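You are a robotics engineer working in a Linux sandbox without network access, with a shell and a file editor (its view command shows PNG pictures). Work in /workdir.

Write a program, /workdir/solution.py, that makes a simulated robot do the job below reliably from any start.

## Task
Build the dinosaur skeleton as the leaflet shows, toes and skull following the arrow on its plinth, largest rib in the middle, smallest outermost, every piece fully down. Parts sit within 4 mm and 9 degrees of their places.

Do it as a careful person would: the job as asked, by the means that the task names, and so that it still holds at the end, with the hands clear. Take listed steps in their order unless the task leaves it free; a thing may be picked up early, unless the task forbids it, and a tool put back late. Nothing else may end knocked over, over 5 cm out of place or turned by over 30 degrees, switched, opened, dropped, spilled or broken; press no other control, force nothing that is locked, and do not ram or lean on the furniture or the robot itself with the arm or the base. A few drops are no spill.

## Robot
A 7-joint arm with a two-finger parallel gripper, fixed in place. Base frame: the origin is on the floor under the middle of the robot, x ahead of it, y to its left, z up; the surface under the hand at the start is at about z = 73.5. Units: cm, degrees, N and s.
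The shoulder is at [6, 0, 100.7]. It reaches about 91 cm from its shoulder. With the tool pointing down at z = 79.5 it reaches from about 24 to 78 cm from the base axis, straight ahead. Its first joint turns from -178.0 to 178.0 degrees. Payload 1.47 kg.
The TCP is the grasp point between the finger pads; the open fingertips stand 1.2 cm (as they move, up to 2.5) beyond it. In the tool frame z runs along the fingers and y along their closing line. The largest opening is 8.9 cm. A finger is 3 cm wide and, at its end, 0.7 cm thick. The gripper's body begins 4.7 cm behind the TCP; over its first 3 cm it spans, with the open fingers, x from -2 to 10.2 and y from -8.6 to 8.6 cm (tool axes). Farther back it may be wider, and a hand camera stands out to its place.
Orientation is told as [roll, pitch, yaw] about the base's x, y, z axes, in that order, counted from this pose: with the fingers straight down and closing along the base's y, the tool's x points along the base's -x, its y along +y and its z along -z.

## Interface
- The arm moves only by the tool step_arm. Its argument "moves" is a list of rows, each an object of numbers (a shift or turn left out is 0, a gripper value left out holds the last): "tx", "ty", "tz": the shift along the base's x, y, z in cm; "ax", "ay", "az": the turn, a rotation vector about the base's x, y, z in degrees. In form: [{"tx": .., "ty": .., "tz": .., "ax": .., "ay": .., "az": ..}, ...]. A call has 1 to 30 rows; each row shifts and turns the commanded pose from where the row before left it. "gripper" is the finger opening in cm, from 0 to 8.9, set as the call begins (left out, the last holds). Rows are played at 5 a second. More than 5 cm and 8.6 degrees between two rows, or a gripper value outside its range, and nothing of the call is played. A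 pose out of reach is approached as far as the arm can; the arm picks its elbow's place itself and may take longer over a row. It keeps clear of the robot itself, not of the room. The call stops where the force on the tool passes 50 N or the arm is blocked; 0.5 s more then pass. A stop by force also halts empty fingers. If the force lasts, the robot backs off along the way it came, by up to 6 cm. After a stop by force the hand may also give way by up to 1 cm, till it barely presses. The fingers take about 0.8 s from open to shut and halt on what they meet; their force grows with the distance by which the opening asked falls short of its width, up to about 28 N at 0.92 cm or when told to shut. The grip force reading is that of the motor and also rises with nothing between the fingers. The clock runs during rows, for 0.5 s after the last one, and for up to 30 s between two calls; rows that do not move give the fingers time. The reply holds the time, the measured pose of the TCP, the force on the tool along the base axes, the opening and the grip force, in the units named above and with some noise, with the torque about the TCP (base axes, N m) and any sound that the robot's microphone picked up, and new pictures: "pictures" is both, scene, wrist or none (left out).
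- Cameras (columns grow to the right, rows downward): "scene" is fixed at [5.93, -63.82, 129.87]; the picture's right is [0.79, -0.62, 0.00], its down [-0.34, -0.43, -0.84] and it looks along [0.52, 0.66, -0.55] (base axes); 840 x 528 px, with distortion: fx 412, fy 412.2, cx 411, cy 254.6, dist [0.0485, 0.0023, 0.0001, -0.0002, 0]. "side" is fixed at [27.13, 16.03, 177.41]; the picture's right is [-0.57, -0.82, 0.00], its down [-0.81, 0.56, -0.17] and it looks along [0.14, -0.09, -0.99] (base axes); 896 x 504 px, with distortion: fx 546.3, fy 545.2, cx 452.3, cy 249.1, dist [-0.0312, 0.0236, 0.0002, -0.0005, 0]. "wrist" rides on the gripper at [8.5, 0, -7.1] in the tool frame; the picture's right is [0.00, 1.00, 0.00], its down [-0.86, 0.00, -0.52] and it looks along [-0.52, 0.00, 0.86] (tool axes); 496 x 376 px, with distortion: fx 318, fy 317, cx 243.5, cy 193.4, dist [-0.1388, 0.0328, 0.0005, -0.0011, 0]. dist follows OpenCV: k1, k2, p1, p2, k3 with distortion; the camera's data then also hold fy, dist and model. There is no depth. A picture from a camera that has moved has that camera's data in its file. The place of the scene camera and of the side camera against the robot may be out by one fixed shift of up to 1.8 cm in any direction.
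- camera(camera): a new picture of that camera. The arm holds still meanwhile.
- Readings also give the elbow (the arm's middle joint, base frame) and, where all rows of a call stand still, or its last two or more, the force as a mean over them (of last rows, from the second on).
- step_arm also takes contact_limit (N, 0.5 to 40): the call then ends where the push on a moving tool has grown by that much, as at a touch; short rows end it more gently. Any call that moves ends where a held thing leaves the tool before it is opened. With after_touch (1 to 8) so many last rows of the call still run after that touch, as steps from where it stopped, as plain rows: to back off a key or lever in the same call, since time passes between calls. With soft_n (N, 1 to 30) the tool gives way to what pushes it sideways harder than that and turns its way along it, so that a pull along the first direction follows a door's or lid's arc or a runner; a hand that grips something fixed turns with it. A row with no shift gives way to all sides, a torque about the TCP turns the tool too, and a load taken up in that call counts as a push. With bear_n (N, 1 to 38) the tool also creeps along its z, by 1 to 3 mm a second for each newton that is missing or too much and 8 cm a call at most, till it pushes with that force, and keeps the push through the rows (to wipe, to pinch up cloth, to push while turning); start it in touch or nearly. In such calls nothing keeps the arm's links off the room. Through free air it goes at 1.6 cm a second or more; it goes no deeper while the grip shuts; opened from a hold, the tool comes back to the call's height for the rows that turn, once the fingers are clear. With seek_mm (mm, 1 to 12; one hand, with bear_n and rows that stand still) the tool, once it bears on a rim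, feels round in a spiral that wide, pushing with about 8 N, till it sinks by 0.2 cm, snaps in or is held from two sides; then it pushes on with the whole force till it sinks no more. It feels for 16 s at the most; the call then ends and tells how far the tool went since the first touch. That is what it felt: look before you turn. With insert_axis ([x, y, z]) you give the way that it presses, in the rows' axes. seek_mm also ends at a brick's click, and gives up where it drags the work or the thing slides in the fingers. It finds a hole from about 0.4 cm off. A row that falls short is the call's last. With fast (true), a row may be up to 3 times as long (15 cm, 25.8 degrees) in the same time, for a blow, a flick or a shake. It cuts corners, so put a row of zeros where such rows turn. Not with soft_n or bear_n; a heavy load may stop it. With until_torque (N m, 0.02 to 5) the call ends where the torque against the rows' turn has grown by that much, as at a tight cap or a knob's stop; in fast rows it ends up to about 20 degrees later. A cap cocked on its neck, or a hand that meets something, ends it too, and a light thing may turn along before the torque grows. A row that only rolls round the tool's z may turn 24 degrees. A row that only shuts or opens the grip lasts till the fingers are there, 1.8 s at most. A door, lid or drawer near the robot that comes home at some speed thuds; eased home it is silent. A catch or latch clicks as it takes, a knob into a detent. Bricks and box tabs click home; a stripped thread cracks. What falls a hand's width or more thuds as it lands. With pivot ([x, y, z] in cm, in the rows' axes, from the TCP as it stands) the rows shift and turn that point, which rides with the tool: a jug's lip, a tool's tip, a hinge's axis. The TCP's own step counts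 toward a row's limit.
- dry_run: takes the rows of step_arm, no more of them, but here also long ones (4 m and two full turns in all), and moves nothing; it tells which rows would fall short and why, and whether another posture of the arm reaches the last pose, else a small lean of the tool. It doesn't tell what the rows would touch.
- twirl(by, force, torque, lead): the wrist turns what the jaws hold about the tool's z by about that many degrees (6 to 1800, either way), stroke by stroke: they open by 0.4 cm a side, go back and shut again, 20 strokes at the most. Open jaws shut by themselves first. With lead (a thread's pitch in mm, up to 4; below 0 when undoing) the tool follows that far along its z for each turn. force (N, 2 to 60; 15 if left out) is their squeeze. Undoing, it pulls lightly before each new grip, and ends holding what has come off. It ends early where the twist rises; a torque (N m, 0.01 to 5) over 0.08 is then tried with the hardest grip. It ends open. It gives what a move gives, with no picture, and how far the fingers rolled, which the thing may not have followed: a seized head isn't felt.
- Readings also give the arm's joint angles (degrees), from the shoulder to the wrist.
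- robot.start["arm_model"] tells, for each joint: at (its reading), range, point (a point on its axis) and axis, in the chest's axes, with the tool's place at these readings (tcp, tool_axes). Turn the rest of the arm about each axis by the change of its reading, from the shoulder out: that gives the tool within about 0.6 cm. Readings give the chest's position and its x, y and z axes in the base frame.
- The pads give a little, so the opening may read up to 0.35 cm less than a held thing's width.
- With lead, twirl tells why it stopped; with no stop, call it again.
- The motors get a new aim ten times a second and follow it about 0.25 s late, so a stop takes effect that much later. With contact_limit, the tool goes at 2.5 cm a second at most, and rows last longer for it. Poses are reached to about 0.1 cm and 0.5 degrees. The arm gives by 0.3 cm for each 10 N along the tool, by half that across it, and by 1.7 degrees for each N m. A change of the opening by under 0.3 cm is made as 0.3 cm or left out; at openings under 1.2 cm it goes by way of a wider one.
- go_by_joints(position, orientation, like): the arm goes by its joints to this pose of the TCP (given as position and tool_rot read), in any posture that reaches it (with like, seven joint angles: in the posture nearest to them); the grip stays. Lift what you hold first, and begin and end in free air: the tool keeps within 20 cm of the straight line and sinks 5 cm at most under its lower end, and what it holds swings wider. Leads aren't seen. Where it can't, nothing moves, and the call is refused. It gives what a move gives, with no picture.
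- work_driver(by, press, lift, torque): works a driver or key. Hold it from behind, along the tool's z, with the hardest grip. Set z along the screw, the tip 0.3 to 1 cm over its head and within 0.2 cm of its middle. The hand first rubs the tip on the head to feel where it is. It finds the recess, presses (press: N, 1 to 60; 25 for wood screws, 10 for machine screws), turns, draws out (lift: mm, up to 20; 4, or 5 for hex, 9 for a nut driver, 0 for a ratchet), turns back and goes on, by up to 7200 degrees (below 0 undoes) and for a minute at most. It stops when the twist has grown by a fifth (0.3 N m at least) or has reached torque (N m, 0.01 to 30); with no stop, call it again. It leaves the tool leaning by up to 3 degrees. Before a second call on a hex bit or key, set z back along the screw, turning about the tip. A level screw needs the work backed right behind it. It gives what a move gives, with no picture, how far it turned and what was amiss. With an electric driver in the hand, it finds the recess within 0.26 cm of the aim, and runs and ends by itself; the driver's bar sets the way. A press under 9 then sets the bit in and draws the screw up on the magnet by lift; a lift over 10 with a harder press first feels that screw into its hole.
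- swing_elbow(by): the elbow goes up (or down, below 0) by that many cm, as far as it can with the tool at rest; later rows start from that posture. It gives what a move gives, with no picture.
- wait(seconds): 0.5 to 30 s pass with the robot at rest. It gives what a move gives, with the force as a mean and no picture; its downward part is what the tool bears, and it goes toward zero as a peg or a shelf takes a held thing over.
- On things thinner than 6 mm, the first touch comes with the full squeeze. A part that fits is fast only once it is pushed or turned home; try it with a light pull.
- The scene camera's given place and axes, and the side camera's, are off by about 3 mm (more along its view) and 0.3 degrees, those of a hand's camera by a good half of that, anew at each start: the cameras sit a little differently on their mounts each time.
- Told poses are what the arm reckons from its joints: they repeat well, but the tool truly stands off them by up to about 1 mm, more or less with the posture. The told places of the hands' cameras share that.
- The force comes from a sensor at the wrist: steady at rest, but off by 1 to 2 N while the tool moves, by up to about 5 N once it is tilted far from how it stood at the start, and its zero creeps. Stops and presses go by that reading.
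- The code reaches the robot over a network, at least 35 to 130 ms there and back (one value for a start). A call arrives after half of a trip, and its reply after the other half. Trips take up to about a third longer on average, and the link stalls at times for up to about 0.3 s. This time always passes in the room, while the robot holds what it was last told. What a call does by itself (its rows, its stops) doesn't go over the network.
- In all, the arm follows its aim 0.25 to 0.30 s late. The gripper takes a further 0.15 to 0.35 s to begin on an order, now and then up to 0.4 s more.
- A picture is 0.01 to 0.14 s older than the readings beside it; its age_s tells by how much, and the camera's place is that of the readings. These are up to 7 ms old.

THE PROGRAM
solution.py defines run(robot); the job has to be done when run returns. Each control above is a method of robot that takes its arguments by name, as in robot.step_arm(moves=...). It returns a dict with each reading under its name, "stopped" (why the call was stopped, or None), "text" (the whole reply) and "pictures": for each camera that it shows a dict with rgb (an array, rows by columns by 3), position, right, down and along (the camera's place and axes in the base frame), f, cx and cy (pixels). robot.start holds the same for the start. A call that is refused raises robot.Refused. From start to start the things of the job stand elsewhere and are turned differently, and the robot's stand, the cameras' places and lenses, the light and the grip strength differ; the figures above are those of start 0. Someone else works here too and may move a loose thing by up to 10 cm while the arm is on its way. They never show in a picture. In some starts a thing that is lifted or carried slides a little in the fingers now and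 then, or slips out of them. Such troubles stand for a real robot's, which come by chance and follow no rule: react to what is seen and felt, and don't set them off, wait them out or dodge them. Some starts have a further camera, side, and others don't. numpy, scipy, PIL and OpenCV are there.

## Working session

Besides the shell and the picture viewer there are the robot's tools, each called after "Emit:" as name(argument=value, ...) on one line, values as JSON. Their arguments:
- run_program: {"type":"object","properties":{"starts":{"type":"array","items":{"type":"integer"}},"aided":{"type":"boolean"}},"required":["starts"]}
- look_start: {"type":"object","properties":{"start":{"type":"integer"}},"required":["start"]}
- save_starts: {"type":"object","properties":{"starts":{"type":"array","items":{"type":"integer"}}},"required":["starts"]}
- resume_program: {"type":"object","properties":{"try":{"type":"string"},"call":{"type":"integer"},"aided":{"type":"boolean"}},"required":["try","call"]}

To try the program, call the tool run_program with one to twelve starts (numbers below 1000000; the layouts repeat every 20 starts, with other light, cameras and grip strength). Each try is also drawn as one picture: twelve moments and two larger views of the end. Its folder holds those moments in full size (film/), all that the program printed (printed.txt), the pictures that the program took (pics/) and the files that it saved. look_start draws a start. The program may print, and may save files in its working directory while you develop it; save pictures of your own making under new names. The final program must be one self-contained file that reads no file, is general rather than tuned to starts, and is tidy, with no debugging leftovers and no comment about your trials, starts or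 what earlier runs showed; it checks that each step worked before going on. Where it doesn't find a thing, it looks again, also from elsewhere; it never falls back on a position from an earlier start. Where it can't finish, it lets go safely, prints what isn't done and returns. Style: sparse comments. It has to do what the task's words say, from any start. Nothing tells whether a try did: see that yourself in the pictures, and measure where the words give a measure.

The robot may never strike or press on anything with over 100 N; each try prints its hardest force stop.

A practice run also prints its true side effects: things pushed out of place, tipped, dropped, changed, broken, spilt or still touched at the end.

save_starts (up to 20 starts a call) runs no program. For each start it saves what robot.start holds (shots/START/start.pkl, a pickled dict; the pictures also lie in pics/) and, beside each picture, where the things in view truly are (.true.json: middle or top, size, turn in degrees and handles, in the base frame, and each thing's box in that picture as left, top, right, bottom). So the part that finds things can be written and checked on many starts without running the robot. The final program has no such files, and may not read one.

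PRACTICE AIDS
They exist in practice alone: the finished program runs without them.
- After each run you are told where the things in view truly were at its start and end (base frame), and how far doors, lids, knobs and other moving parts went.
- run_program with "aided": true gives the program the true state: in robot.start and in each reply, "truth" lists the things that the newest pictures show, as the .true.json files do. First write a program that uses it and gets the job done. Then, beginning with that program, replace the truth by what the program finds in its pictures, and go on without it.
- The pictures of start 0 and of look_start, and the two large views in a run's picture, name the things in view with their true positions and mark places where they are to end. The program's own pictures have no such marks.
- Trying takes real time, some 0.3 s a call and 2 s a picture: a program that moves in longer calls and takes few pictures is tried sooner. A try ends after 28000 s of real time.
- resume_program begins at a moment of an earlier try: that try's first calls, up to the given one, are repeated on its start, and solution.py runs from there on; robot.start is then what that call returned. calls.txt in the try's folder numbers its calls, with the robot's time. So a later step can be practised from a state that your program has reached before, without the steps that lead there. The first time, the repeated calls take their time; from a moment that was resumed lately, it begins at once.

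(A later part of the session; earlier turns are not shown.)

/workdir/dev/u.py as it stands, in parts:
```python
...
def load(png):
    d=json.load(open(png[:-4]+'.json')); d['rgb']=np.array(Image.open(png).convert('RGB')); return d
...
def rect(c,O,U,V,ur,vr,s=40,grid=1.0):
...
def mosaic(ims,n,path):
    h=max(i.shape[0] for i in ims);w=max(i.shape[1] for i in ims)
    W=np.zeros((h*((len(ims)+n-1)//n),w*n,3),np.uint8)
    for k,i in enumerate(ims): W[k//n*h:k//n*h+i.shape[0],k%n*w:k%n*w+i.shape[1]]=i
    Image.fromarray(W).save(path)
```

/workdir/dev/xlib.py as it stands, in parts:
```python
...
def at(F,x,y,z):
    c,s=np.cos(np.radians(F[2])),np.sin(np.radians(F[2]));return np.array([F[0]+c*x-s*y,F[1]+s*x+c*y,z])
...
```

View /workdir/pics/a.png

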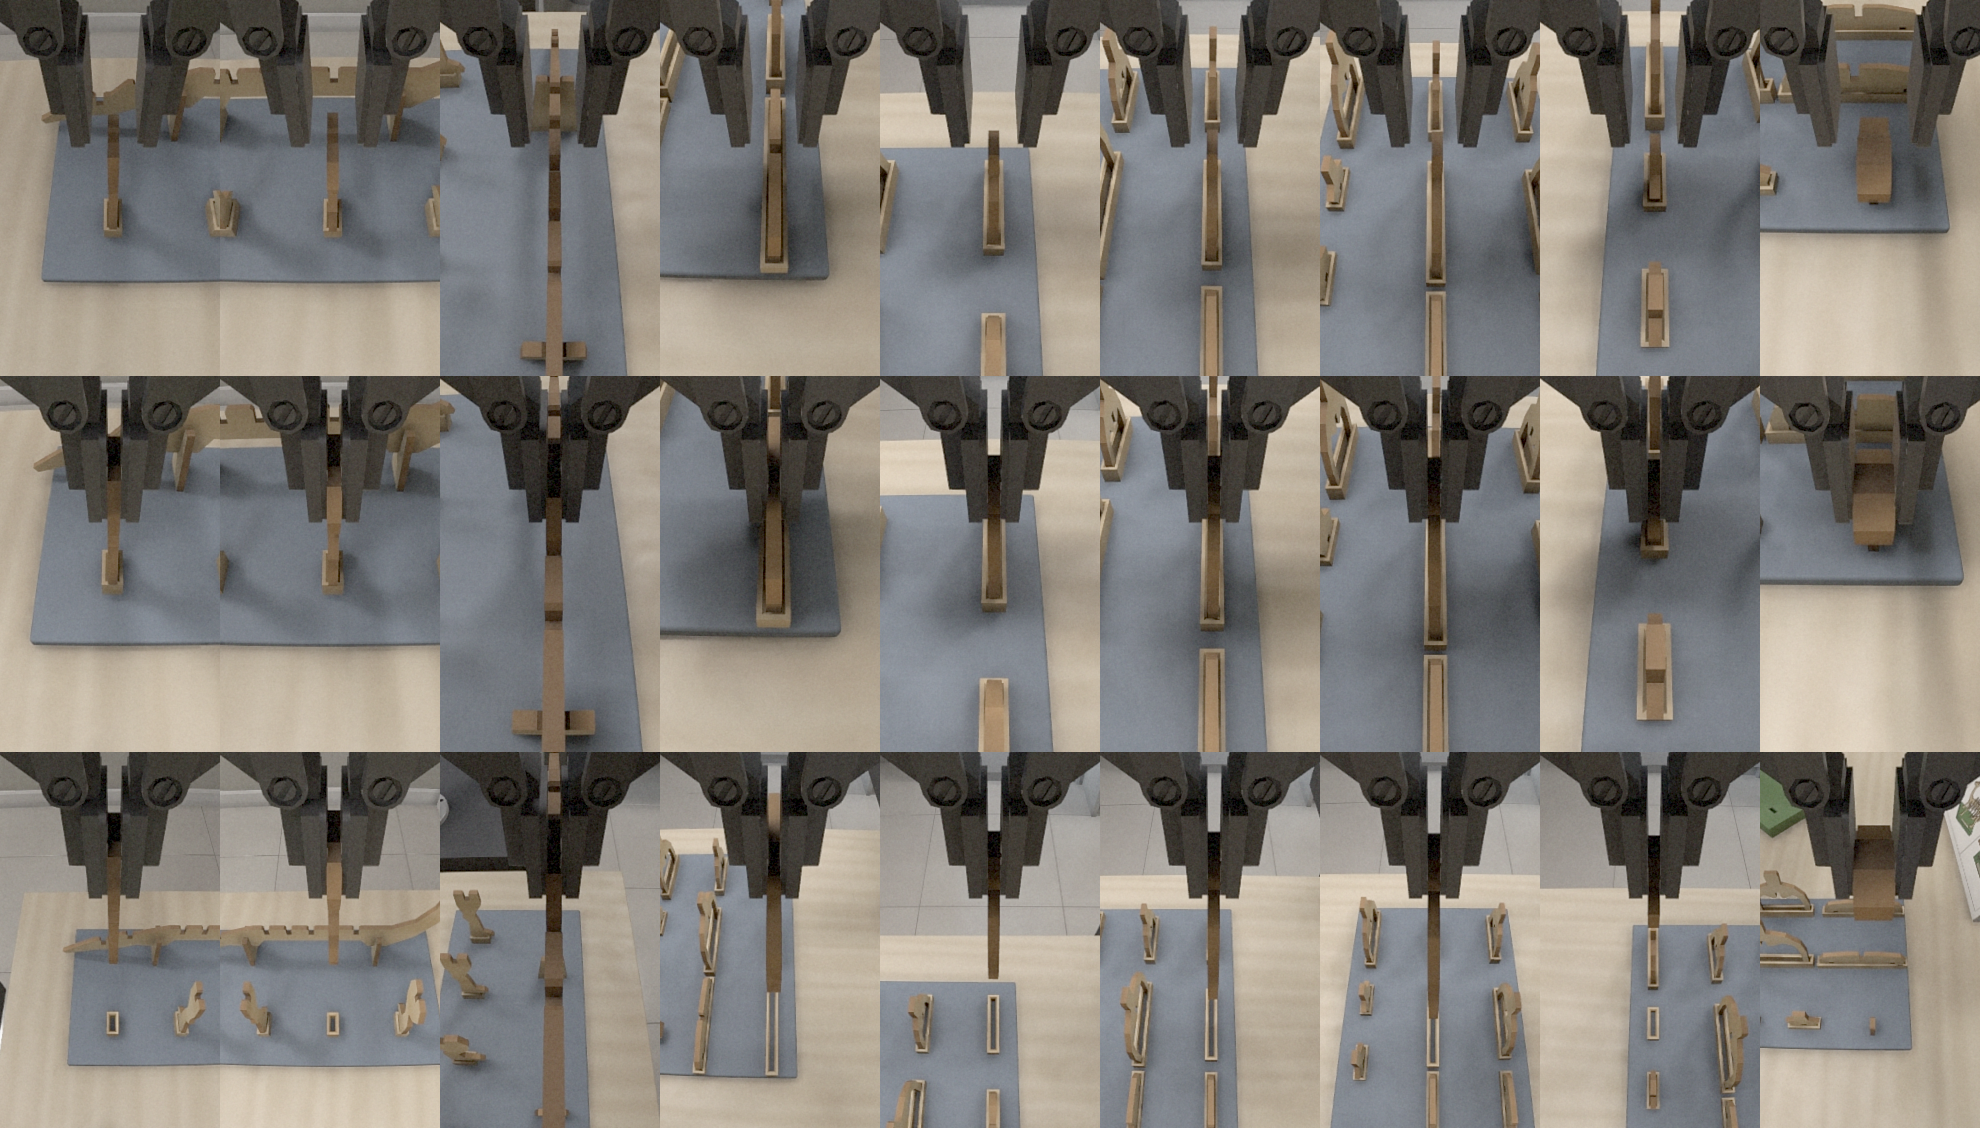

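Emit:
run_program(starts=[11], aided=true)

```text
start 11: the program ran to its end; ended at 302 s after 219 calls; force stops 0; side effects: none; picture: runs/007_start11/film.png
truly, at the start (base frame, cm): dinosaur plinth middle [32.4, -7.4, 74.5], turned 136.0 degrees; thin leg middle [30.4, 15.1, 78.8], turned -91.0 degrees; thin leg middle [37.4, 15.0, 78.8], turned -91.0 degrees; thick leg middle [44.4, 14.8, 78.8], turned -91.0 degrees; thick leg middle [51.4, 14.7, 78.8], turned -91.0 degrees; cross bar middle [49.8, -34.0, 75.6], turned -90.0 degrees; cross bar middle [49.8, -41.0, 75.6], turned -90.0 degrees; backbone middle [40.8, 23.3, 81.2], turned 179.0 degrees; small rib middle [30.0, -34.0, 77.6], turned -90.0 degrees; medium rib middle [30.0, -48.0, 78.1], turned -90.0 degrees; large rib middle [40.0, -41.0, 78.7], turned -90.0 degrees; medium rib middle [40.0, -34.0, 78.1], turned -90.0 degrees; small rib middle [30.0, -41.0, 77.6], turned -90.0 degrees; tail bone middle [37.5, -48.0, 76.1], turned -90.0 degrees; tail bone middle [44.0, -48.0, 76.1], turned -90.0 degrees; skull middle [51.0, -47.3, 77.0], turned -90.0 degrees
truly, at the end (base frame, cm): dinosaur plinth middle [32.4, -7.4, 74.5], turned 136.0 degrees; thin leg middle [30.5, 15.2, 78.8], turned -91.0 degrees; thin leg middle [37.5, 15.1, 78.8], turned -91.0 degrees; thick leg middle [44.4, 14.8, 78.8], turned -91.0 degrees; thick leg middle [51.4, 14.8, 78.8], turned -91.0 degrees; cross bar middle [49.7, -33.8, 75.6], turned -90.0 degrees; cross bar middle [49.8, -40.8, 75.6], turned -90.0 degrees; backbone middle [40.9, 23.3, 81.2], turned 179.0 degrees; small rib middle [30.0, -33.9, 77.8], turned -90.0 degrees; medium rib middle [30.1, -47.9, 78.1], turned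 -90.0 degrees; large rib middle [40.0, -40.8, 78.7], turned -90.0 degrees; medium rib middle [40.0, -33.8, 78.1], turned -90.0 degrees; small rib middle [30.0, -40.9, 77.8], turned -90.0 degrees; tail bone middle [37.6, -47.9, 76.1], turned -90.0 degrees; tail bone middle [44.1, -47.8, 76.1], turned -90.0 degrees; skull middle [51.0, -47.1, 77.0], turned -90.0 degrees
] g 1.48 28.1 [-45.9, 47.9, -1.4, 74.9, 1.3, 57.4, 42.4] None
go [ 51.   -47.99  82.3 ] [ 0.  0. 90.] -> [50.98, -47.97, 82.34] [0.0, -0.1, 90.0] F [-0.5, -0.1, 0.5] [0.02, -0.07, -0.01] g 1.48 27.5 [-45.7, 45.8, -1.6, 74.1, 1.4, 60.2, 42.4] None
go [ 51.   -47.99 100.  ] [ 0.  0. 90.] -> [50.97, -47.96, 99.86] [0.2, -0.2, 90.0] F [-0.8, 0.2, -1.1] [-0.03, -0.11, 0.0] g 1.48 28.2 [-45.4, 42.2, -2.8, 51.2, 1.9, 86.9, 42.3] None
go [ 40. -25. 115.] [  0.    0.  165.1] -> [39.96, -24.94, 114.88] [-0.3, -0.1, 165.2] F [-0.2, -0.3, -0.2] [0.04, -0.03, -0.01] g 1.48 27.9 [-41.8, -8.8, 4.7, 96.5, 1.0, 92.5, -22.2] None
go [ 24.41 -40.95 120.47] [ 57.   -0.  165.1] -> [24.41, -40.9, 120.44] [57.3, -0.2, 165.2] F [-0.4, 0.1, 0.2] [0.05, 0.01, 0.04] g 1.48 28.3 [-55.3, -30.6, 5.7, 127.3, -52.1, 56.5, -15.0] None
go [ 23.71 -43.58 124.67] [ 57.   -0.  165.1] -> [23.69, -43.56, 124.62] [57.2, -0.1, 165.1] F [-0.4, 0.0, 0.0] [0.02, 0.01, 0.04] g 1.48 27.7 [-55.4, -26.5, 3.1, 118.6, -50.5, 57.7, -20.9] None
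go [ 24.27 -41.48 121.31] [ 57.   -0.  165.1] -> [24.23, -41.43, 121.24] [57.2, -0.1, 165.1] F [-0.3, 0.1, 0.3] [0.06, -0.01, 0.05] g 1.48 28.2 [-56.9, -29.9, 6.2, 125.8, -51.0, 56.1, -16.6] None
go [ 23.8  -43.26 120.11] [112.    0.  165.1] -> [23.78, -43.2, 120.03] [112.1, -0.1, 165.2] F [-0.2, -0.1, -0.2] [0.0, 0.07, 0.04] g 1.48 27.7 [-73.5, -24.8, 26.8, 147.6, -120.3, 72.8, 49.7] None
go [ 40. -25. 115.] [  0.    0.  165.1] -> [39.94, -24.9, 114.86] [-0.1, -0.1, 165.4] F [-0.7, -0.1, 0.0] [0.01, -0.1, 0.0] g 1.48 28.6 [-46.1, -9.1, 8.6, 96.7, 1.4, 92.4, -22.9] None
go [ 51.   -47.99 100.  ] [ 0.  0. 90.] -> [50.91, -47.83, 99.97] [-0.3, 0.1, 90.0] F [-0.6, 0.0, 0.5] [-0.02, -0.08, 0.0] g 1.48 27.8 [-48.1, 41.1, 2.3, 53.1, -1.3, 85.6, 43.8] None
go [ 51.   -47.99  81.8 ] [ 0.  0. 90.] -> [50.93, -47.87, 81.79] [-0.3, 0.0, 90.2] F [-0.7, -0.3, 0.0] [0.05, -0.09, 0.0] g 1.48 28.5 [-47.6, 45.7, 1.0, 75.3, -0.5, 58.9, 43.2] None
go [ 51.   -47.99  79.3 ] [ 0.  0. 90.] -> [50.96, -47.86, 79.26] [-0.3, -0.1, 90.2] F [-0.6, -0.1, 0.4] [-0.03, -0.11, 0.0] g 1.48 28.3 [-47.4, 47.8, 0.8, 76.0, -0.4, 56.1, 43.2] None
go [ 51.   -47.99  79.3 ] [ 0.  0. 90.] -> [50.96, -47.86, 79.26] [-0.3, 0.0, 90.1] F [-0.5, 0.0, 0.5] [-0.01, -0.08, 0.01] g 2.75 0.0 [-47.4, 47.8, 0.8, 76.0, -0.4, 56.1, 43.2] None
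go [ 51.   -47.99  98.  ] [ 0.  0. 90.] -> [51.0, -47.84, 97.88] [0.0, 0.1, 90.1] F [-0.6, 0.0, 0.3] [-0.01, -0.08, 0.0] g 2.75 0.0 [-47.9, 40.7, 2.1, 57.1, -1.5, 82.2, 43.8] None
```

```bash
cd /workdir/dev; cat > m1.py <<'E'
from u import *
from scipy.spatial.transform import Rotation as Rot
from scipy.optimize import minimize
L=pickle.load(open('../runs/007_start11/log.pkl','rb'))
R0=np.diag([-1.,1,-1])
def rr(l,off,ur,vr,s,grid=1,t=.25):
    c=dict(l[1]);c['position']=c['position']+off@np.array([c['right'],c['down'],c['along']])
    M=Rot.from_euler('xyz',l[3],degrees=True).as_matrix()@R0
    return rect(c,np.array(l[2])+M[:,1]*t,M[:,0],-M[:,2],ur,vr,s,grid)
G={}
for l in L: G.setdefault(l[0],[]).append(l)
if __name__=='__main__':
    mosaic([cv2.resize(l[1]['rgb'],None,fx=.55,fy=.55,interpolation=cv2.INTER_AREA) for l in [G['thin'][0],G['thin'][2],G['back'][0],G['bar'][0],G['large'][0],G['skull'][2]]],3,'../pics/a.png')
E
python3 m1.py
```

```text
(no output)
```

View /workdir/pics/a.png

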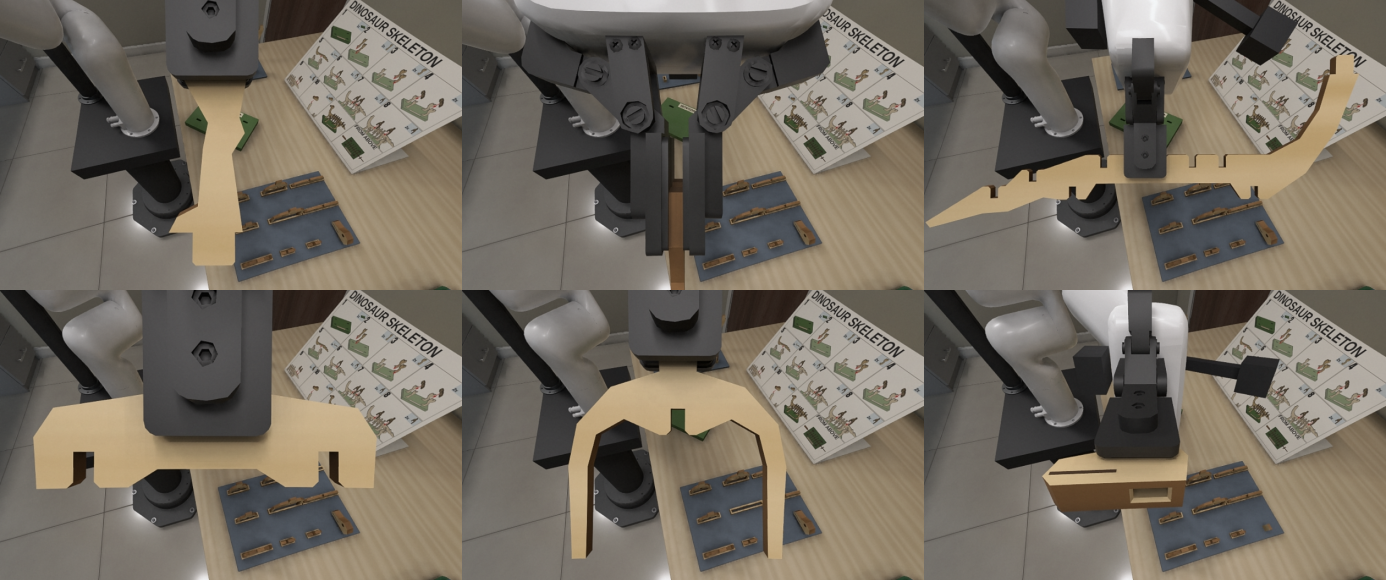

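```bash
cd /workdir/dev; cat > m2.py <<'E'
from m1 import *
def seg(im):
    im=im.astype(float); return np.clip((im[...,0]-150)/40,0,1)*np.clip((im[...,0]-im[...,2]-40)/20,0,1)
def cost(o):
    e=0
    for n,ur,vr in(('bar',(-5,5),(-4.2,-2.9)),('large',(-4.5,4.5),(-10.2,-3.2)),('thin',(-2,2),(-9.8,-3))):
        a,b=[cv2.GaussianBlur(seg(rr(l,o,ur,vr,25,0)),(0,0),1.5) for l in G[n][:2]]; e+=((a-b)**2).sum()
    return e
r=minimize(cost,[0,0,1.],method='Powell',options=dict(xtol=1e-2,ftol=1e-3));print(r.x,r.fun)
o=r.x; np.save('off.npy',o)
S=80
mosaic([np.hstack([rr(G['thin'][0],o,(-2.5,2.5),(-10.2,0),S,.5),rr(G['thick'][0],o,(-2.5,2.5),(-10.2,0),S,.5),rr(G['large'][0],o,(-1,4.5),(-10.2,0),S,.5),rr(G['medium'][0],o,(-1,3.6),(-10.2,0),S,.5),rr(G['small'][0],o,(-1,3),(-10.2,0),S,.5)])],1,'../pics/a.png')
for n,ur,vr in(('thin',(-2.5,2.5),(-10.2,0)),('thick',(-2.5,2.5),(-10.2,0)),('large',(-4.5,4.5),(-10.2,0)),('medium',(-4.5,4.5),(-10.2,0)),('small',(-4.5,4.5),(-10.2,0)),('bar',(-5,5),(-4.5,0)),('tail',(-2,2),(-5,0)),('skull',(-4,3),(-4.5,0))):
    m=(seg(rr(G[n][0],o,ur,vr,100,0,t=.75 if n=='skull' else .25))>.3).astype(np.uint8)
    m=cv2.morphologyEx(m,cv2.MORPH_OPEN,np.ones((5,5)))
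    c=max(cv2.findContours(m,cv2.RETR_EXTERNAL,cv2.CHAIN_APPROX_NONE)[0],key=cv2.contourArea)
    p=cv2.approxPolyDP(c,3,True)[:,0]/100
    print(n,' '.join('(%.2f,%.2f)'%(ur[0]+x,vr[1]-y) for x,y in p))
E
python3 m2.py; grep -A14 '=====' ../runs/007_start11/printed.txt | grep -e '====' -e '^go' | cut -c1-130 | awk '/====/{print;n=0;next}{n++; if(n==3)print}'
```

```text
[14.788  0.     1.   ] 0.0
===== thin
go [30.4 14.9 83.8] [ 0.   0.  89.3] -> [30.39, 14.92, 83.8] [-0.1, 0.1, 89.4] F [0.0, 0.0, 0.2] [0.01, -0.01, 0.0] g 1.75 0.2 [28
===== thick
go [44.4  14.73 83.8 ] [ 0.   0.  89.3] -> [44.43, 14.72, 83.77] [-0.3, 0.0, 89.4] F [0.1, 0.1, 0.0] [0.0, 0.0, 0.0] g 1.8 0.1 [14
===== back
go [41.   23.27 80.9 ] [  0.    0.  179.3] -> [41.01, 23.3, 80.91] [0.0, -0.2, 179.3] F [-0.5, -0.4, 0.1] [0.05, -0.07, 0.0] g 1.8
===== bar
go [ 49.8  -33.99  78.2 ] [   0.    0. -180.] -> [49.87, -33.93, 78.3] [0.0, -0.1, -180.0] F [0.0, 0.0, 0.1] [-0.01, 0.01, 0.0] g 
===== small
go [ 30. -34.  82.] [   0.    0. -180.] -> [30.09, -34.02, 82.04] [-0.2, 0.1, -180.0] F [-0.4, 0.2, 0.3] [-0.03, -0.07, 0.0] g 1.8
===== medium
go [ 40.   -33.99  83.1 ] [   0.    0. -180.] -> [39.89, -33.92, 83.12] [0.0, 0.3, -179.6] F [-1.1, 0.1, 0.4] [0.0, -0.15, 0.0] g 
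===== large
go [ 40.   -40.99  84.2 ] [   0.    0. -180.] -> [39.94, -41.07, 84.15] [0.0, 0.1, -179.9] F [-0.5, -0.3, 0.4] [0.05, -0.08, -0.01
===== tail
go [ 37.5 -48.   79. ] [   0.    0. -180.] -> [37.47, -48.06, 79.01] [0.1, 0.4, -180.0] F [-0.2, 0.0, 0.3] [-0.01, -0.01, -0.01] g
===== skull
go [ 51.   -47.99  79.3 ] [ 0.  0. 90.] -> [51.0, -48.0, 79.26] [0.0, -0.1, 90.1] F [-0.2, 0.1, 0.2] [-0.01, -0.02, -0.01] g 2.8 0Traceback (most recent call last):
  File "/workdir/dev/m2.py", line 16, in <module>
    c=max(cv2.findContours(m,cv2.RETR_EXTERNAL,cv2.CHAIN_APPROX_NONE)[0],key=cv2.contourArea)
ValueError: max() iterable argument is empty
```

View /workdir/pics/a.png

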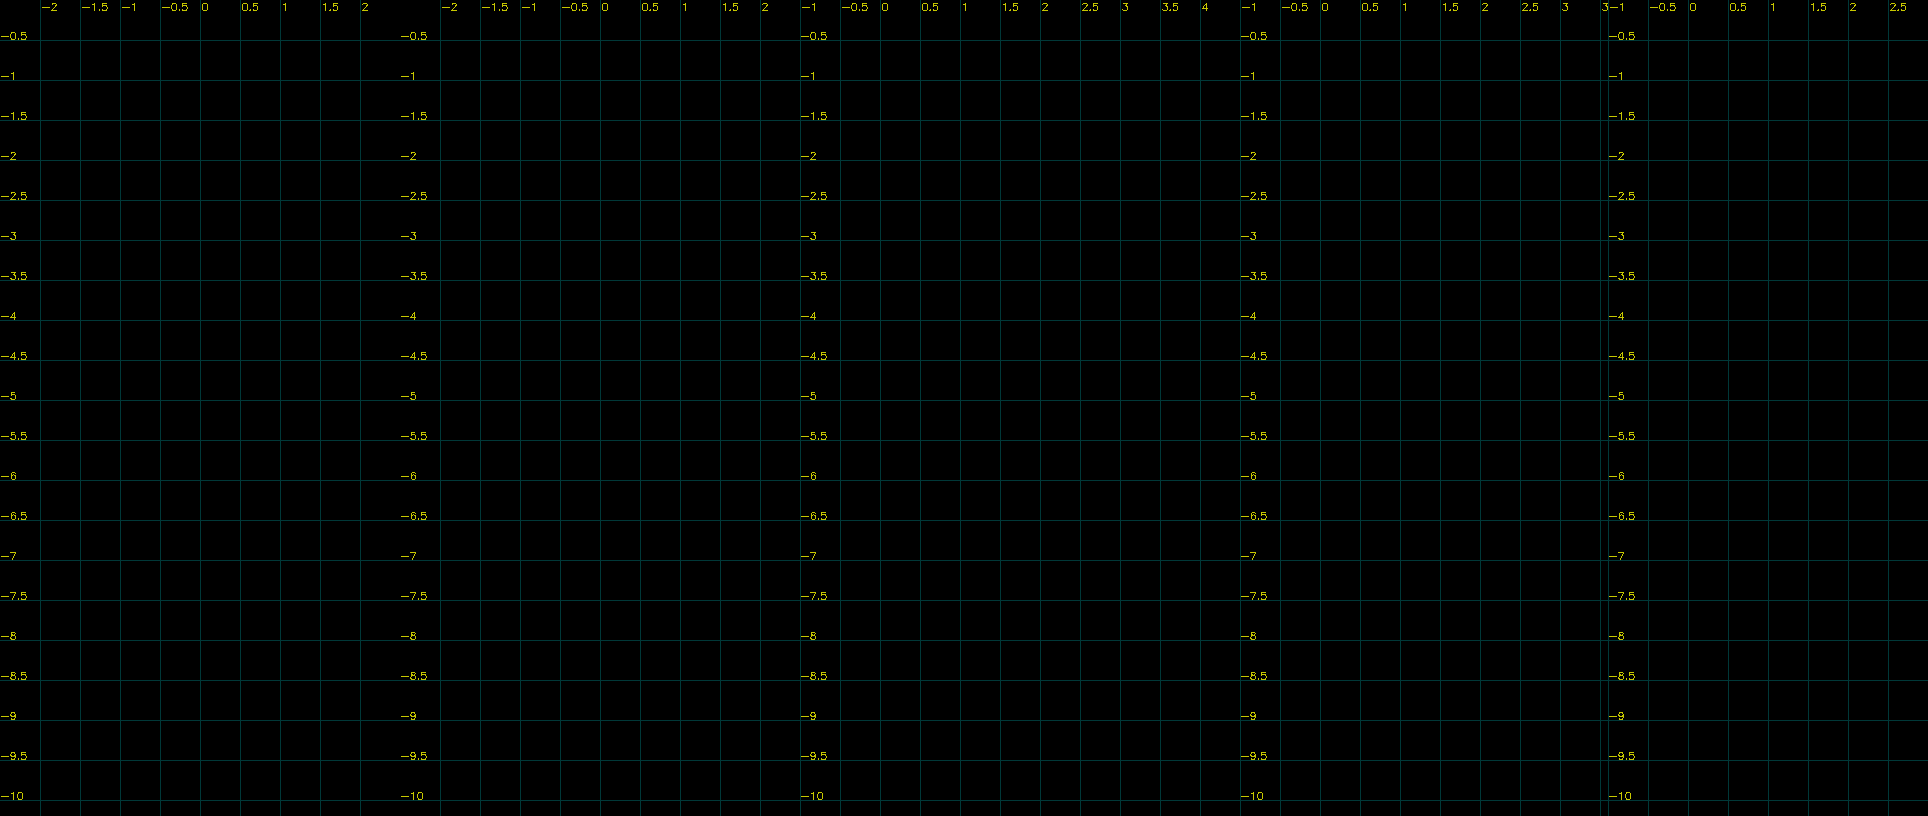

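```bash
cd /workdir/dev; sed -i "s/method='Powell',options=dict(xtol=1e-2,ftol=1e-3))/method='Nelder-Mead',options=dict(xatol=3e-3,fatol=1,initial_simplex=np.array([0,0,1.])+np.r_[np.zeros((1,3)),np.eye(3)*.15]))/" m2.py; python3 m2.py
```

```text
[-0.002  0.149  1.   ] 66.4415969042268
thin (0.61,-3.58) (-0.03,-3.65) (-1.10,-3.59) (-0.64,-4.46) (-0.85,-5.48) (-1.03,-7.63) (-1.81,-8.05) (-2.09,-8.61) (-1.22,-8.65) (-1.23,-9.71) (-1.09,-9.84) (0.24,-9.84) (0.34,-9.72) (0.35,-8.64) (0.64,-8.61) (0.25,-5.65) (0.73,-4.89) (0.54,-4.29) (0.64,-3.73)
thick (-2.32,-2.28) (-1.94,-4.08) (-0.65,-5.84) (-0.83,-7.44) (-2.11,-7.95) (-2.48,-8.61) (-1.25,-8.61) (-1.22,-9.71) (-1.11,-9.83) (0.24,-9.82) (0.35,-9.71) (0.35,-8.64) (0.40,-8.60) (0.75,-8.59) (0.75,-5.86) (-0.06,-4.45) (0.84,-3.65) (0.89,-3.46) (0.82,-3.46) (0.80,-3.53) (0.64,-3.56) (0.50,-3.53) (0.48,-3.58) (0.45,-3.54) (0.23,-3.56) (0.22,-3.60) (0.08,-3.57) (0.06,-3.61) (-0.01,-3.58) (-0.11,-3.64) (-0.31,-3.59) (-0.35,-3.64) (-0.43,-3.61) (-0.45,-3.66) (-0.47,-3.62) (-0.54,-3.66) (-0.63,-3.59) (-0.75,-3.60) (-0.78,-3.65) (-0.87,-3.59) (-0.99,-3.61) (-1.27,-3.54) (-1.35,-3.48) (-1.71,-3.46) (-1.90,-3.34) (-2.01,-3.14) (-2.09,-2.78) (-2.16,-2.66) (-2.14,-2.59) (-2.20,-2.53) (-2.27,-2.28)
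large (-4.14,-5.26) (-4.44,-6.84) (-4.22,-10.19) (-3.75,-10.19) (-3.76,-6.84) (-3.47,-5.67) (-2.43,-5.06) (-1.09,-5.65) (-0.81,-5.65) (-0.66,-5.49) (-0.67,-4.70) (-0.60,-4.64) (-0.08,-4.68) (-0.08,-5.49) (0.08,-5.65) (0.35,-5.64) (1.68,-5.05) (2.73,-5.66) (3.02,-6.80) (3.03,-10.19) (3.52,-10.19) (3.72,-6.82) (3.42,-5.26) (2.16,-3.85) (0.87,-3.45) (0.69,-3.53) (0.39,-3.53) (0.25,-3.59) (-0.01,-3.57) (-0.17,-3.62) (-0.46,-3.57) (-0.79,-3.63) (-1.21,-3.58) (-1.41,-3.46) (-1.60,-3.45) (-2.89,-3.87)
medium (1.78,-3.97) (0.65,-3.49) (0.55,-3.50) (0.53,-3.57) (-0.13,-3.56) (-0.17,-3.61) (-0.45,-3.61) (-0.46,-3.65) (-0.47,-3.60) (-0.76,-3.65) (-0.82,-3.59) (-0.95,-3.62) (-1.29,-3.50) (-1.43,-3.51) (-2.44,-3.95) (-3.41,-5.30) (-3.46,-5.43) (-3.73,-6.90) (-3.53,-9.20) (-3.05,-9.19) (-3.05,-6.90) (-2.75,-5.73) (-2.02,-5.14) (-1.05,-5.74) (-0.81,-5.74) (-0.64,-5.58) (-0.62,-4.73) (-0.07,-4.75) (-0.07,-5.57) (0.09,-5.73) (0.36,-5.73) (1.32,-5.14) (2.04,-5.73) (2.34,-6.90) (2.34,-9.19) (2.81,-9.20) (3.02,-6.85) (2.74,-5.33)
small (-2.16,-3.87) (-2.92,-5.38) (-3.18,-6.79) (-2.98,-8.03) (-2.51,-8.03) (-2.50,-6.81) (-2.22,-5.69) (-1.89,-5.11) (-1.81,-5.10) (-1.23,-5.66) (-0.96,-5.67) (-0.80,-5.51) (-0.80,-4.69) (-0.53,-4.66) (-0.23,-4.68) (-0.23,-5.50) (-0.06,-5.67) (0.18,-5.67) (0.82,-5.07) (0.87,-5.11) (1.18,-5.66) (1.48,-6.83) (1.49,-8.02) (1.96,-8.02) (2.15,-6.80) (1.87,-5.25) (1.16,-3.89) (0.58,-3.54) (0.32,-3.58) (0.27,-3.63) (0.24,-3.59) (0.08,-3.60) (0.04,-3.65) (-0.01,-3.59) (-0.47,-3.61) (-0.53,-3.66) (-0.60,-3.62) (-0.63,-3.68) (-0.73,-3.66) (-0.77,-3.60) (-1.07,-3.60) (-1.43,-3.50) (-1.44,-3.46)
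bar (4.20,-2.96) (3.69,-2.16) (1.35,-1.79) (1.32,-2.92) (1.15,-3.31) (0.93,-3.48) (0.09,-3.62) (-0.01,-3.58) (-0.11,-3.61) (-0.17,-3.56) (-1.05,-3.60) (-1.20,-3.53) (-1.60,-3.52) (-1.85,-3.35) (-2.00,-3.05) (-2.01,-2.92) (-2.24,-2.71) (-2.29,-2.51) (-2.31,-1.81) (-4.65,-2.19) (-5.00,-2.74) (-5.00,-4.37) (-4.34,-4.37) (-4.14,-4.22) (-4.14,-3.37) (-3.58,-3.39) (-3.57,-4.21) (-3.42,-4.36) (-2.66,-4.36) (-1.88,-3.86) (0.92,-3.85) (1.71,-4.34) (2.46,-4.34) (2.62,-4.19) (2.64,-3.37) (2.95,-3.34) (3.20,-3.36) (3.20,-4.19) (3.36,-4.35) (4.11,-4.34)
tail (1.30,-3.44) (1.03,-3.34) (0.92,-3.49) (0.77,-3.48) (0.61,-3.54) (0.46,-3.51) (0.37,-3.59) (0.32,-3.55) (0.17,-3.57) (0.16,-3.61) (0.00,-3.56) (-0.37,-3.59) (-0.40,-3.55) (-0.81,-3.60) (-1.58,-3.49) (-1.60,-3.44) (-1.72,-3.48) (-1.80,-3.44) (-1.82,-3.36) (-1.99,-3.40) (-2.00,-3.57) (-1.67,-4.24) (-1.67,-4.99) (-0.77,-4.99) (-0.67,-4.89) (-0.64,-4.12) (-0.10,-4.14) (-0.09,-4.86) (0.03,-4.99) (0.90,-4.99) (0.91,-4.26)
skull (1.52,-2.65) (1.43,-2.52) (1.35,-2.53) (1.30,-2.97) (1.17,-3.21) (1.13,-3.39) (0.79,-3.60) (0.72,-3.55) (0.61,-3.56) (0.60,-3.61) (0.59,-3.57) (0.42,-3.59) (0.36,-3.65) (-0.91,-3.66) (-1.29,-3.57) (-3.42,-3.64) (-3.42,-3.49) (-1.87,-3.41) (-1.95,-3.30) (-2.00,-3.05) (-2.25,-2.86) (-2.33,-2.60) (-3.33,-2.88) (-3.58,-3.69) (-3.17,-4.05) (1.25,-3.86)
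```

View /workdir/pics/a.png

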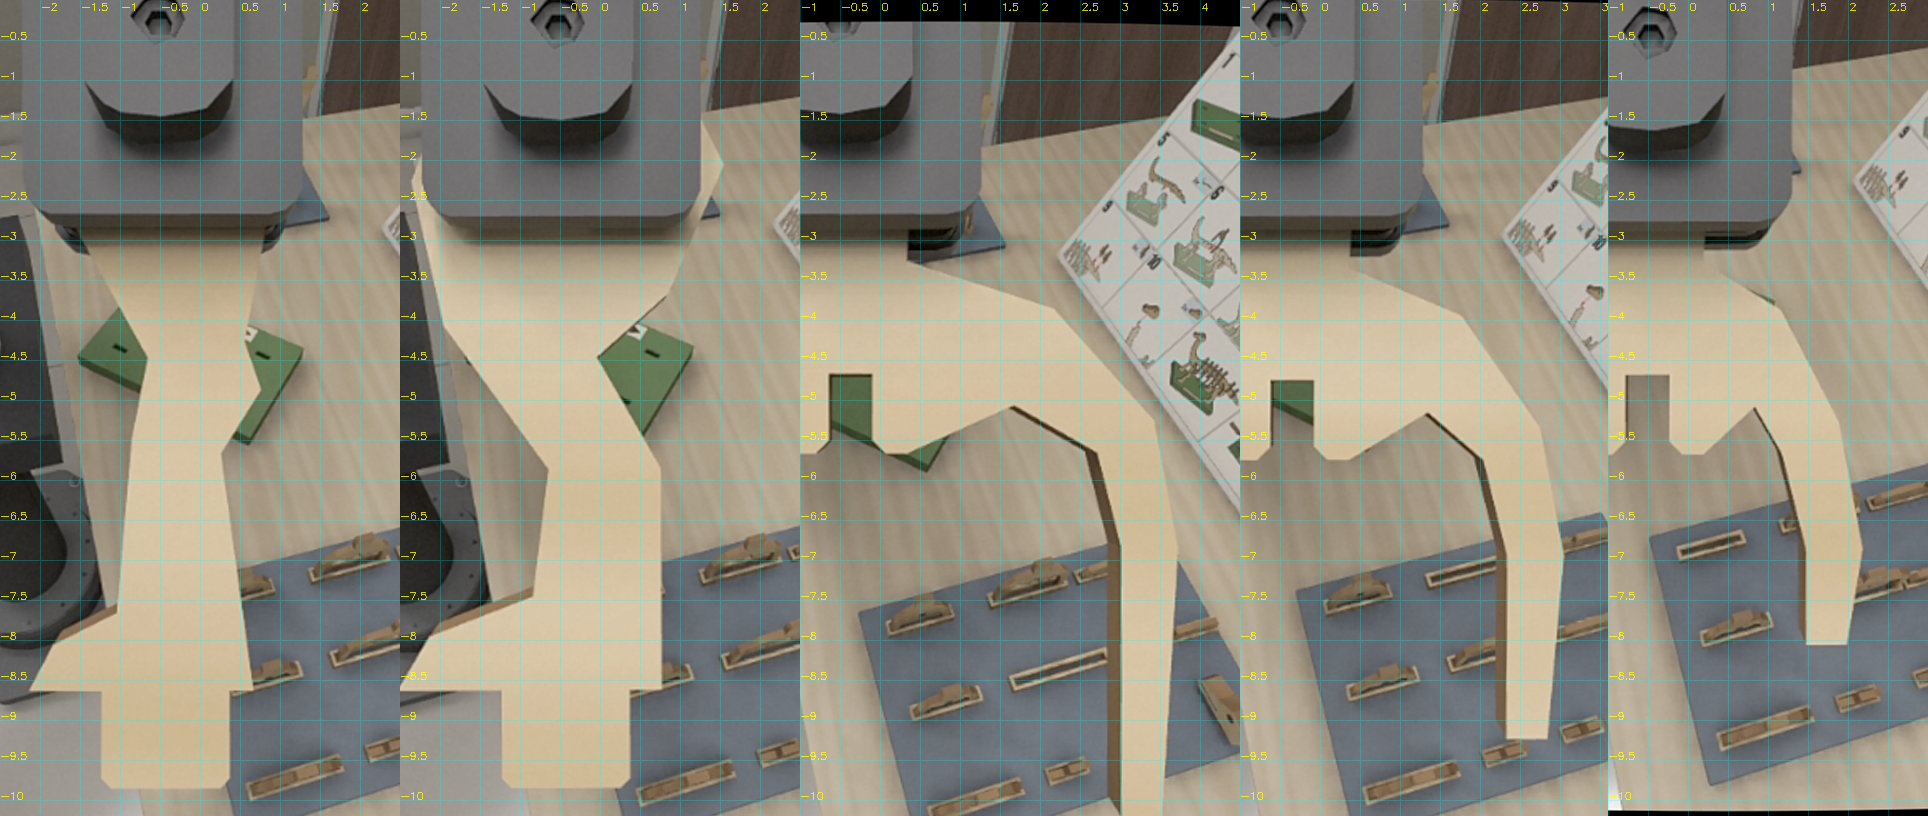

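```bash
cd /workdir/dev; cat > m3.py <<'E'
from m1 import *
import xlib
o=np.array([.44,.149-.34,.975])
def seg(im):
    im=im.astype(float); return np.clip((im[...,0]-135)/40,0,1)*np.clip((im[...,0]-im[...,2]-40)/20,0,1)
S=58
B=G['back']
a=np.hstack([rr(B[5],o,(-16.5,-8),(-7,6.5),S,1),rr(B[4],o,(-8,0),(-7,6.5),S,1),rr(B[3],o,(0,8),(-7,6.5),S,1),rr(B[2],o,(8,16.5),(-7,6.5),S,1)])
Image.fromarray(a).save('../pics/a.png')
for l,ur in((B[5],(-16.5,-6)),(B[4],(-9,0)),(B[3],(0,9)),(B[2],(6,16.5)),(B[0],(10,16.5))):
    vr=(-7,8)
    m=(seg(rr(l,o,ur,vr,100,0))>.3).astype(np.uint8)
    m=cv2.morphologyEx(m,cv2.MORPH_OPEN,np.ones((5,5)))
    c=max(cv2.findContours(m,cv2.RETR_EXTERNAL,cv2.CHAIN_APPROX_NONE)[0],key=cv2.contourArea)
    p=cv2.approxPolyDP(c,4,True)[:,0]/100
    print(' '.join('(%.2f,%.2f)'%(ur[0]+x,vr[1]-y) for x,y in p[:40]),'\n')
fs=sorted(glob.glob('../runs/004_start0/pics/*wrist.png'))[1:]
A=[44.10802381,29.32005836,2.73470885];Bk=[44.6146975,-26.24253553,-7.49577579]
def wr(i,F,x,y,ang,ur,vr,t=.25,S=70):
    c=load(fs[i]);O=xlib.at(F,x,y,74.3);a=np.radians(F[2]+ang);U=np.array([np.cos(a),np.sin(a),0]);N=np.cross(U,[0,0,1]);N*=np.sign((c['position']-O)@N)
    return rect(c,O+N*t,U,[0,0,1],ur,vr,S,.5)
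r1=np.hstack([wr(16,A,-10.5,0,-90,(-2,2),(4.5,9.5)),wr(15,A,10.5,0,-90,(-2.5,2.5),(4.5,9.5)),wr(3,Bk,0,0,0,(-1.5,1.5),(4.5,9.5)),wr(2,Bk,9.8,7,0,(-1,5),(0,5)),wr(5,Bk,-2.5,-7,0,(-1,2),(0,5)),wr(9,Bk,11,-7,-90,(-3.5,2.5),(0,5),.75)])
sk=G['skull'][2]
c=dict(sk[1]);c['position']=c['position']+o@np.array([c['right'],c['down'],c['along']])
M=Rot.from_euler('xyz',sk[3],degrees=True).as_matrix()@R0
r2=np.hstack([rr(G['thin'][2],o,(-5,5),(-3,4),70,.5,t=1.3),rr(G['skull'][0],o,(-3.5,2.5),(-5,2),70,.5,t=.75),rect(c,np.array(sk[2])+M[:,2]*3.6,M[:,0],M[:,1],(-3.5,2.5),(-3.5,3.5),70,.5),rr(B[0],o,(12,17),(1,8),70,.5)])
mosaic([r1,r2],1,'../pics/b.png')
E
python3 m3.py
```

```text
(-6.01,-1.35) (-7.82,-1.99) (-8.21,-2.00) (-8.36,-2.15) (-8.38,-2.90) (-8.91,-2.90) (-8.95,-2.15) (-9.11,-2.00) (-9.45,-2.01) (-10.64,-3.21) (-10.98,-3.21) (-11.16,-3.36) (-11.14,-4.08) (-11.19,-4.12) (-11.69,-4.12) (-11.72,-3.37) (-11.87,-3.22) (-12.24,-3.22) (-15.80,-5.53) (-16.07,-5.77) (-15.82,-6.10) (-15.73,-6.11) (-12.22,-5.20) (-10.41,-5.10) (-7.85,-4.07) (-6.69,-4.25) (-6.09,-4.25) (-6.01,-4.18) 

(-1.75,-0.90) (-2.82,-0.90) (-2.95,-1.06) (-2.94,-1.87) (-3.31,-1.90) (-3.52,-1.87) (-3.52,-1.06) (-3.69,-0.89) (-4.66,-0.90) (-7.81,-2.02) (-8.22,-2.05) (-8.35,-2.21) (-8.37,-2.93) (-8.93,-2.91) (-8.93,-2.19) (-9.00,-2.14) (-9.00,-4.56) (-7.85,-4.11) (-6.68,-4.29) (-6.07,-4.29) (-5.90,-4.10) (-5.89,-3.30) (-5.36,-3.30) (-5.32,-4.14) (-5.16,-4.29) (-4.63,-4.31) (-3.82,-3.08) (-1.24,-3.04) (-1.55,-2.69) (-1.75,-1.64) 

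(8.99,-0.85) (6.42,-0.86) (6.26,-1.03) (6.24,-1.87) (5.70,-1.86) (5.71,-1.06) (5.56,-0.87) (4.12,-0.89) (3.96,-1.05) (3.94,-1.89) (3.39,-1.86) (3.38,-1.04) (3.23,-0.89) (1.87,-0.91) (1.77,-0.97) (1.80,-1.86) (1.73,-2.50) (1.48,-3.02) (1.71,-3.07) (6.57,-3.03) (7.42,-4.23) (7.92,-4.23) (8.08,-4.09) (8.13,-3.24) (8.65,-3.24) (8.68,-4.06) (8.83,-4.21) (8.99,-4.21) 

(15.33,6.58) (14.43,6.60) (14.25,6.49) (14.24,5.21) (13.84,5.17) (13.15,2.57) (11.76,0.35) (9.57,-0.86) (6.42,-0.88) (6.27,-1.02) (6.25,-1.86) (6.00,-1.89) (6.00,-3.06) (6.60,-3.08) (7.39,-4.24) (7.92,-4.25) (8.07,-4.13) (8.09,-3.28) (8.18,-3.25) (8.67,-3.28) (8.68,-4.08) (8.79,-4.21) (9.40,-4.23) (12.15,-2.26) (14.36,0.93) (15.82,5.15) (15.81,5.20) (15.44,5.22) (15.43,6.47) 

(15.32,6.62) (14.37,6.63) (14.23,6.51) (14.24,5.27) (13.83,5.21) (13.14,2.65) (11.78,0.46) (10.00,-0.55) (10.00,-3.76) (12.14,-2.19) (14.34,1.07) (15.77,5.14) (15.76,5.22) (15.50,5.23) (15.42,5.30) (15.42,6.45) 
```

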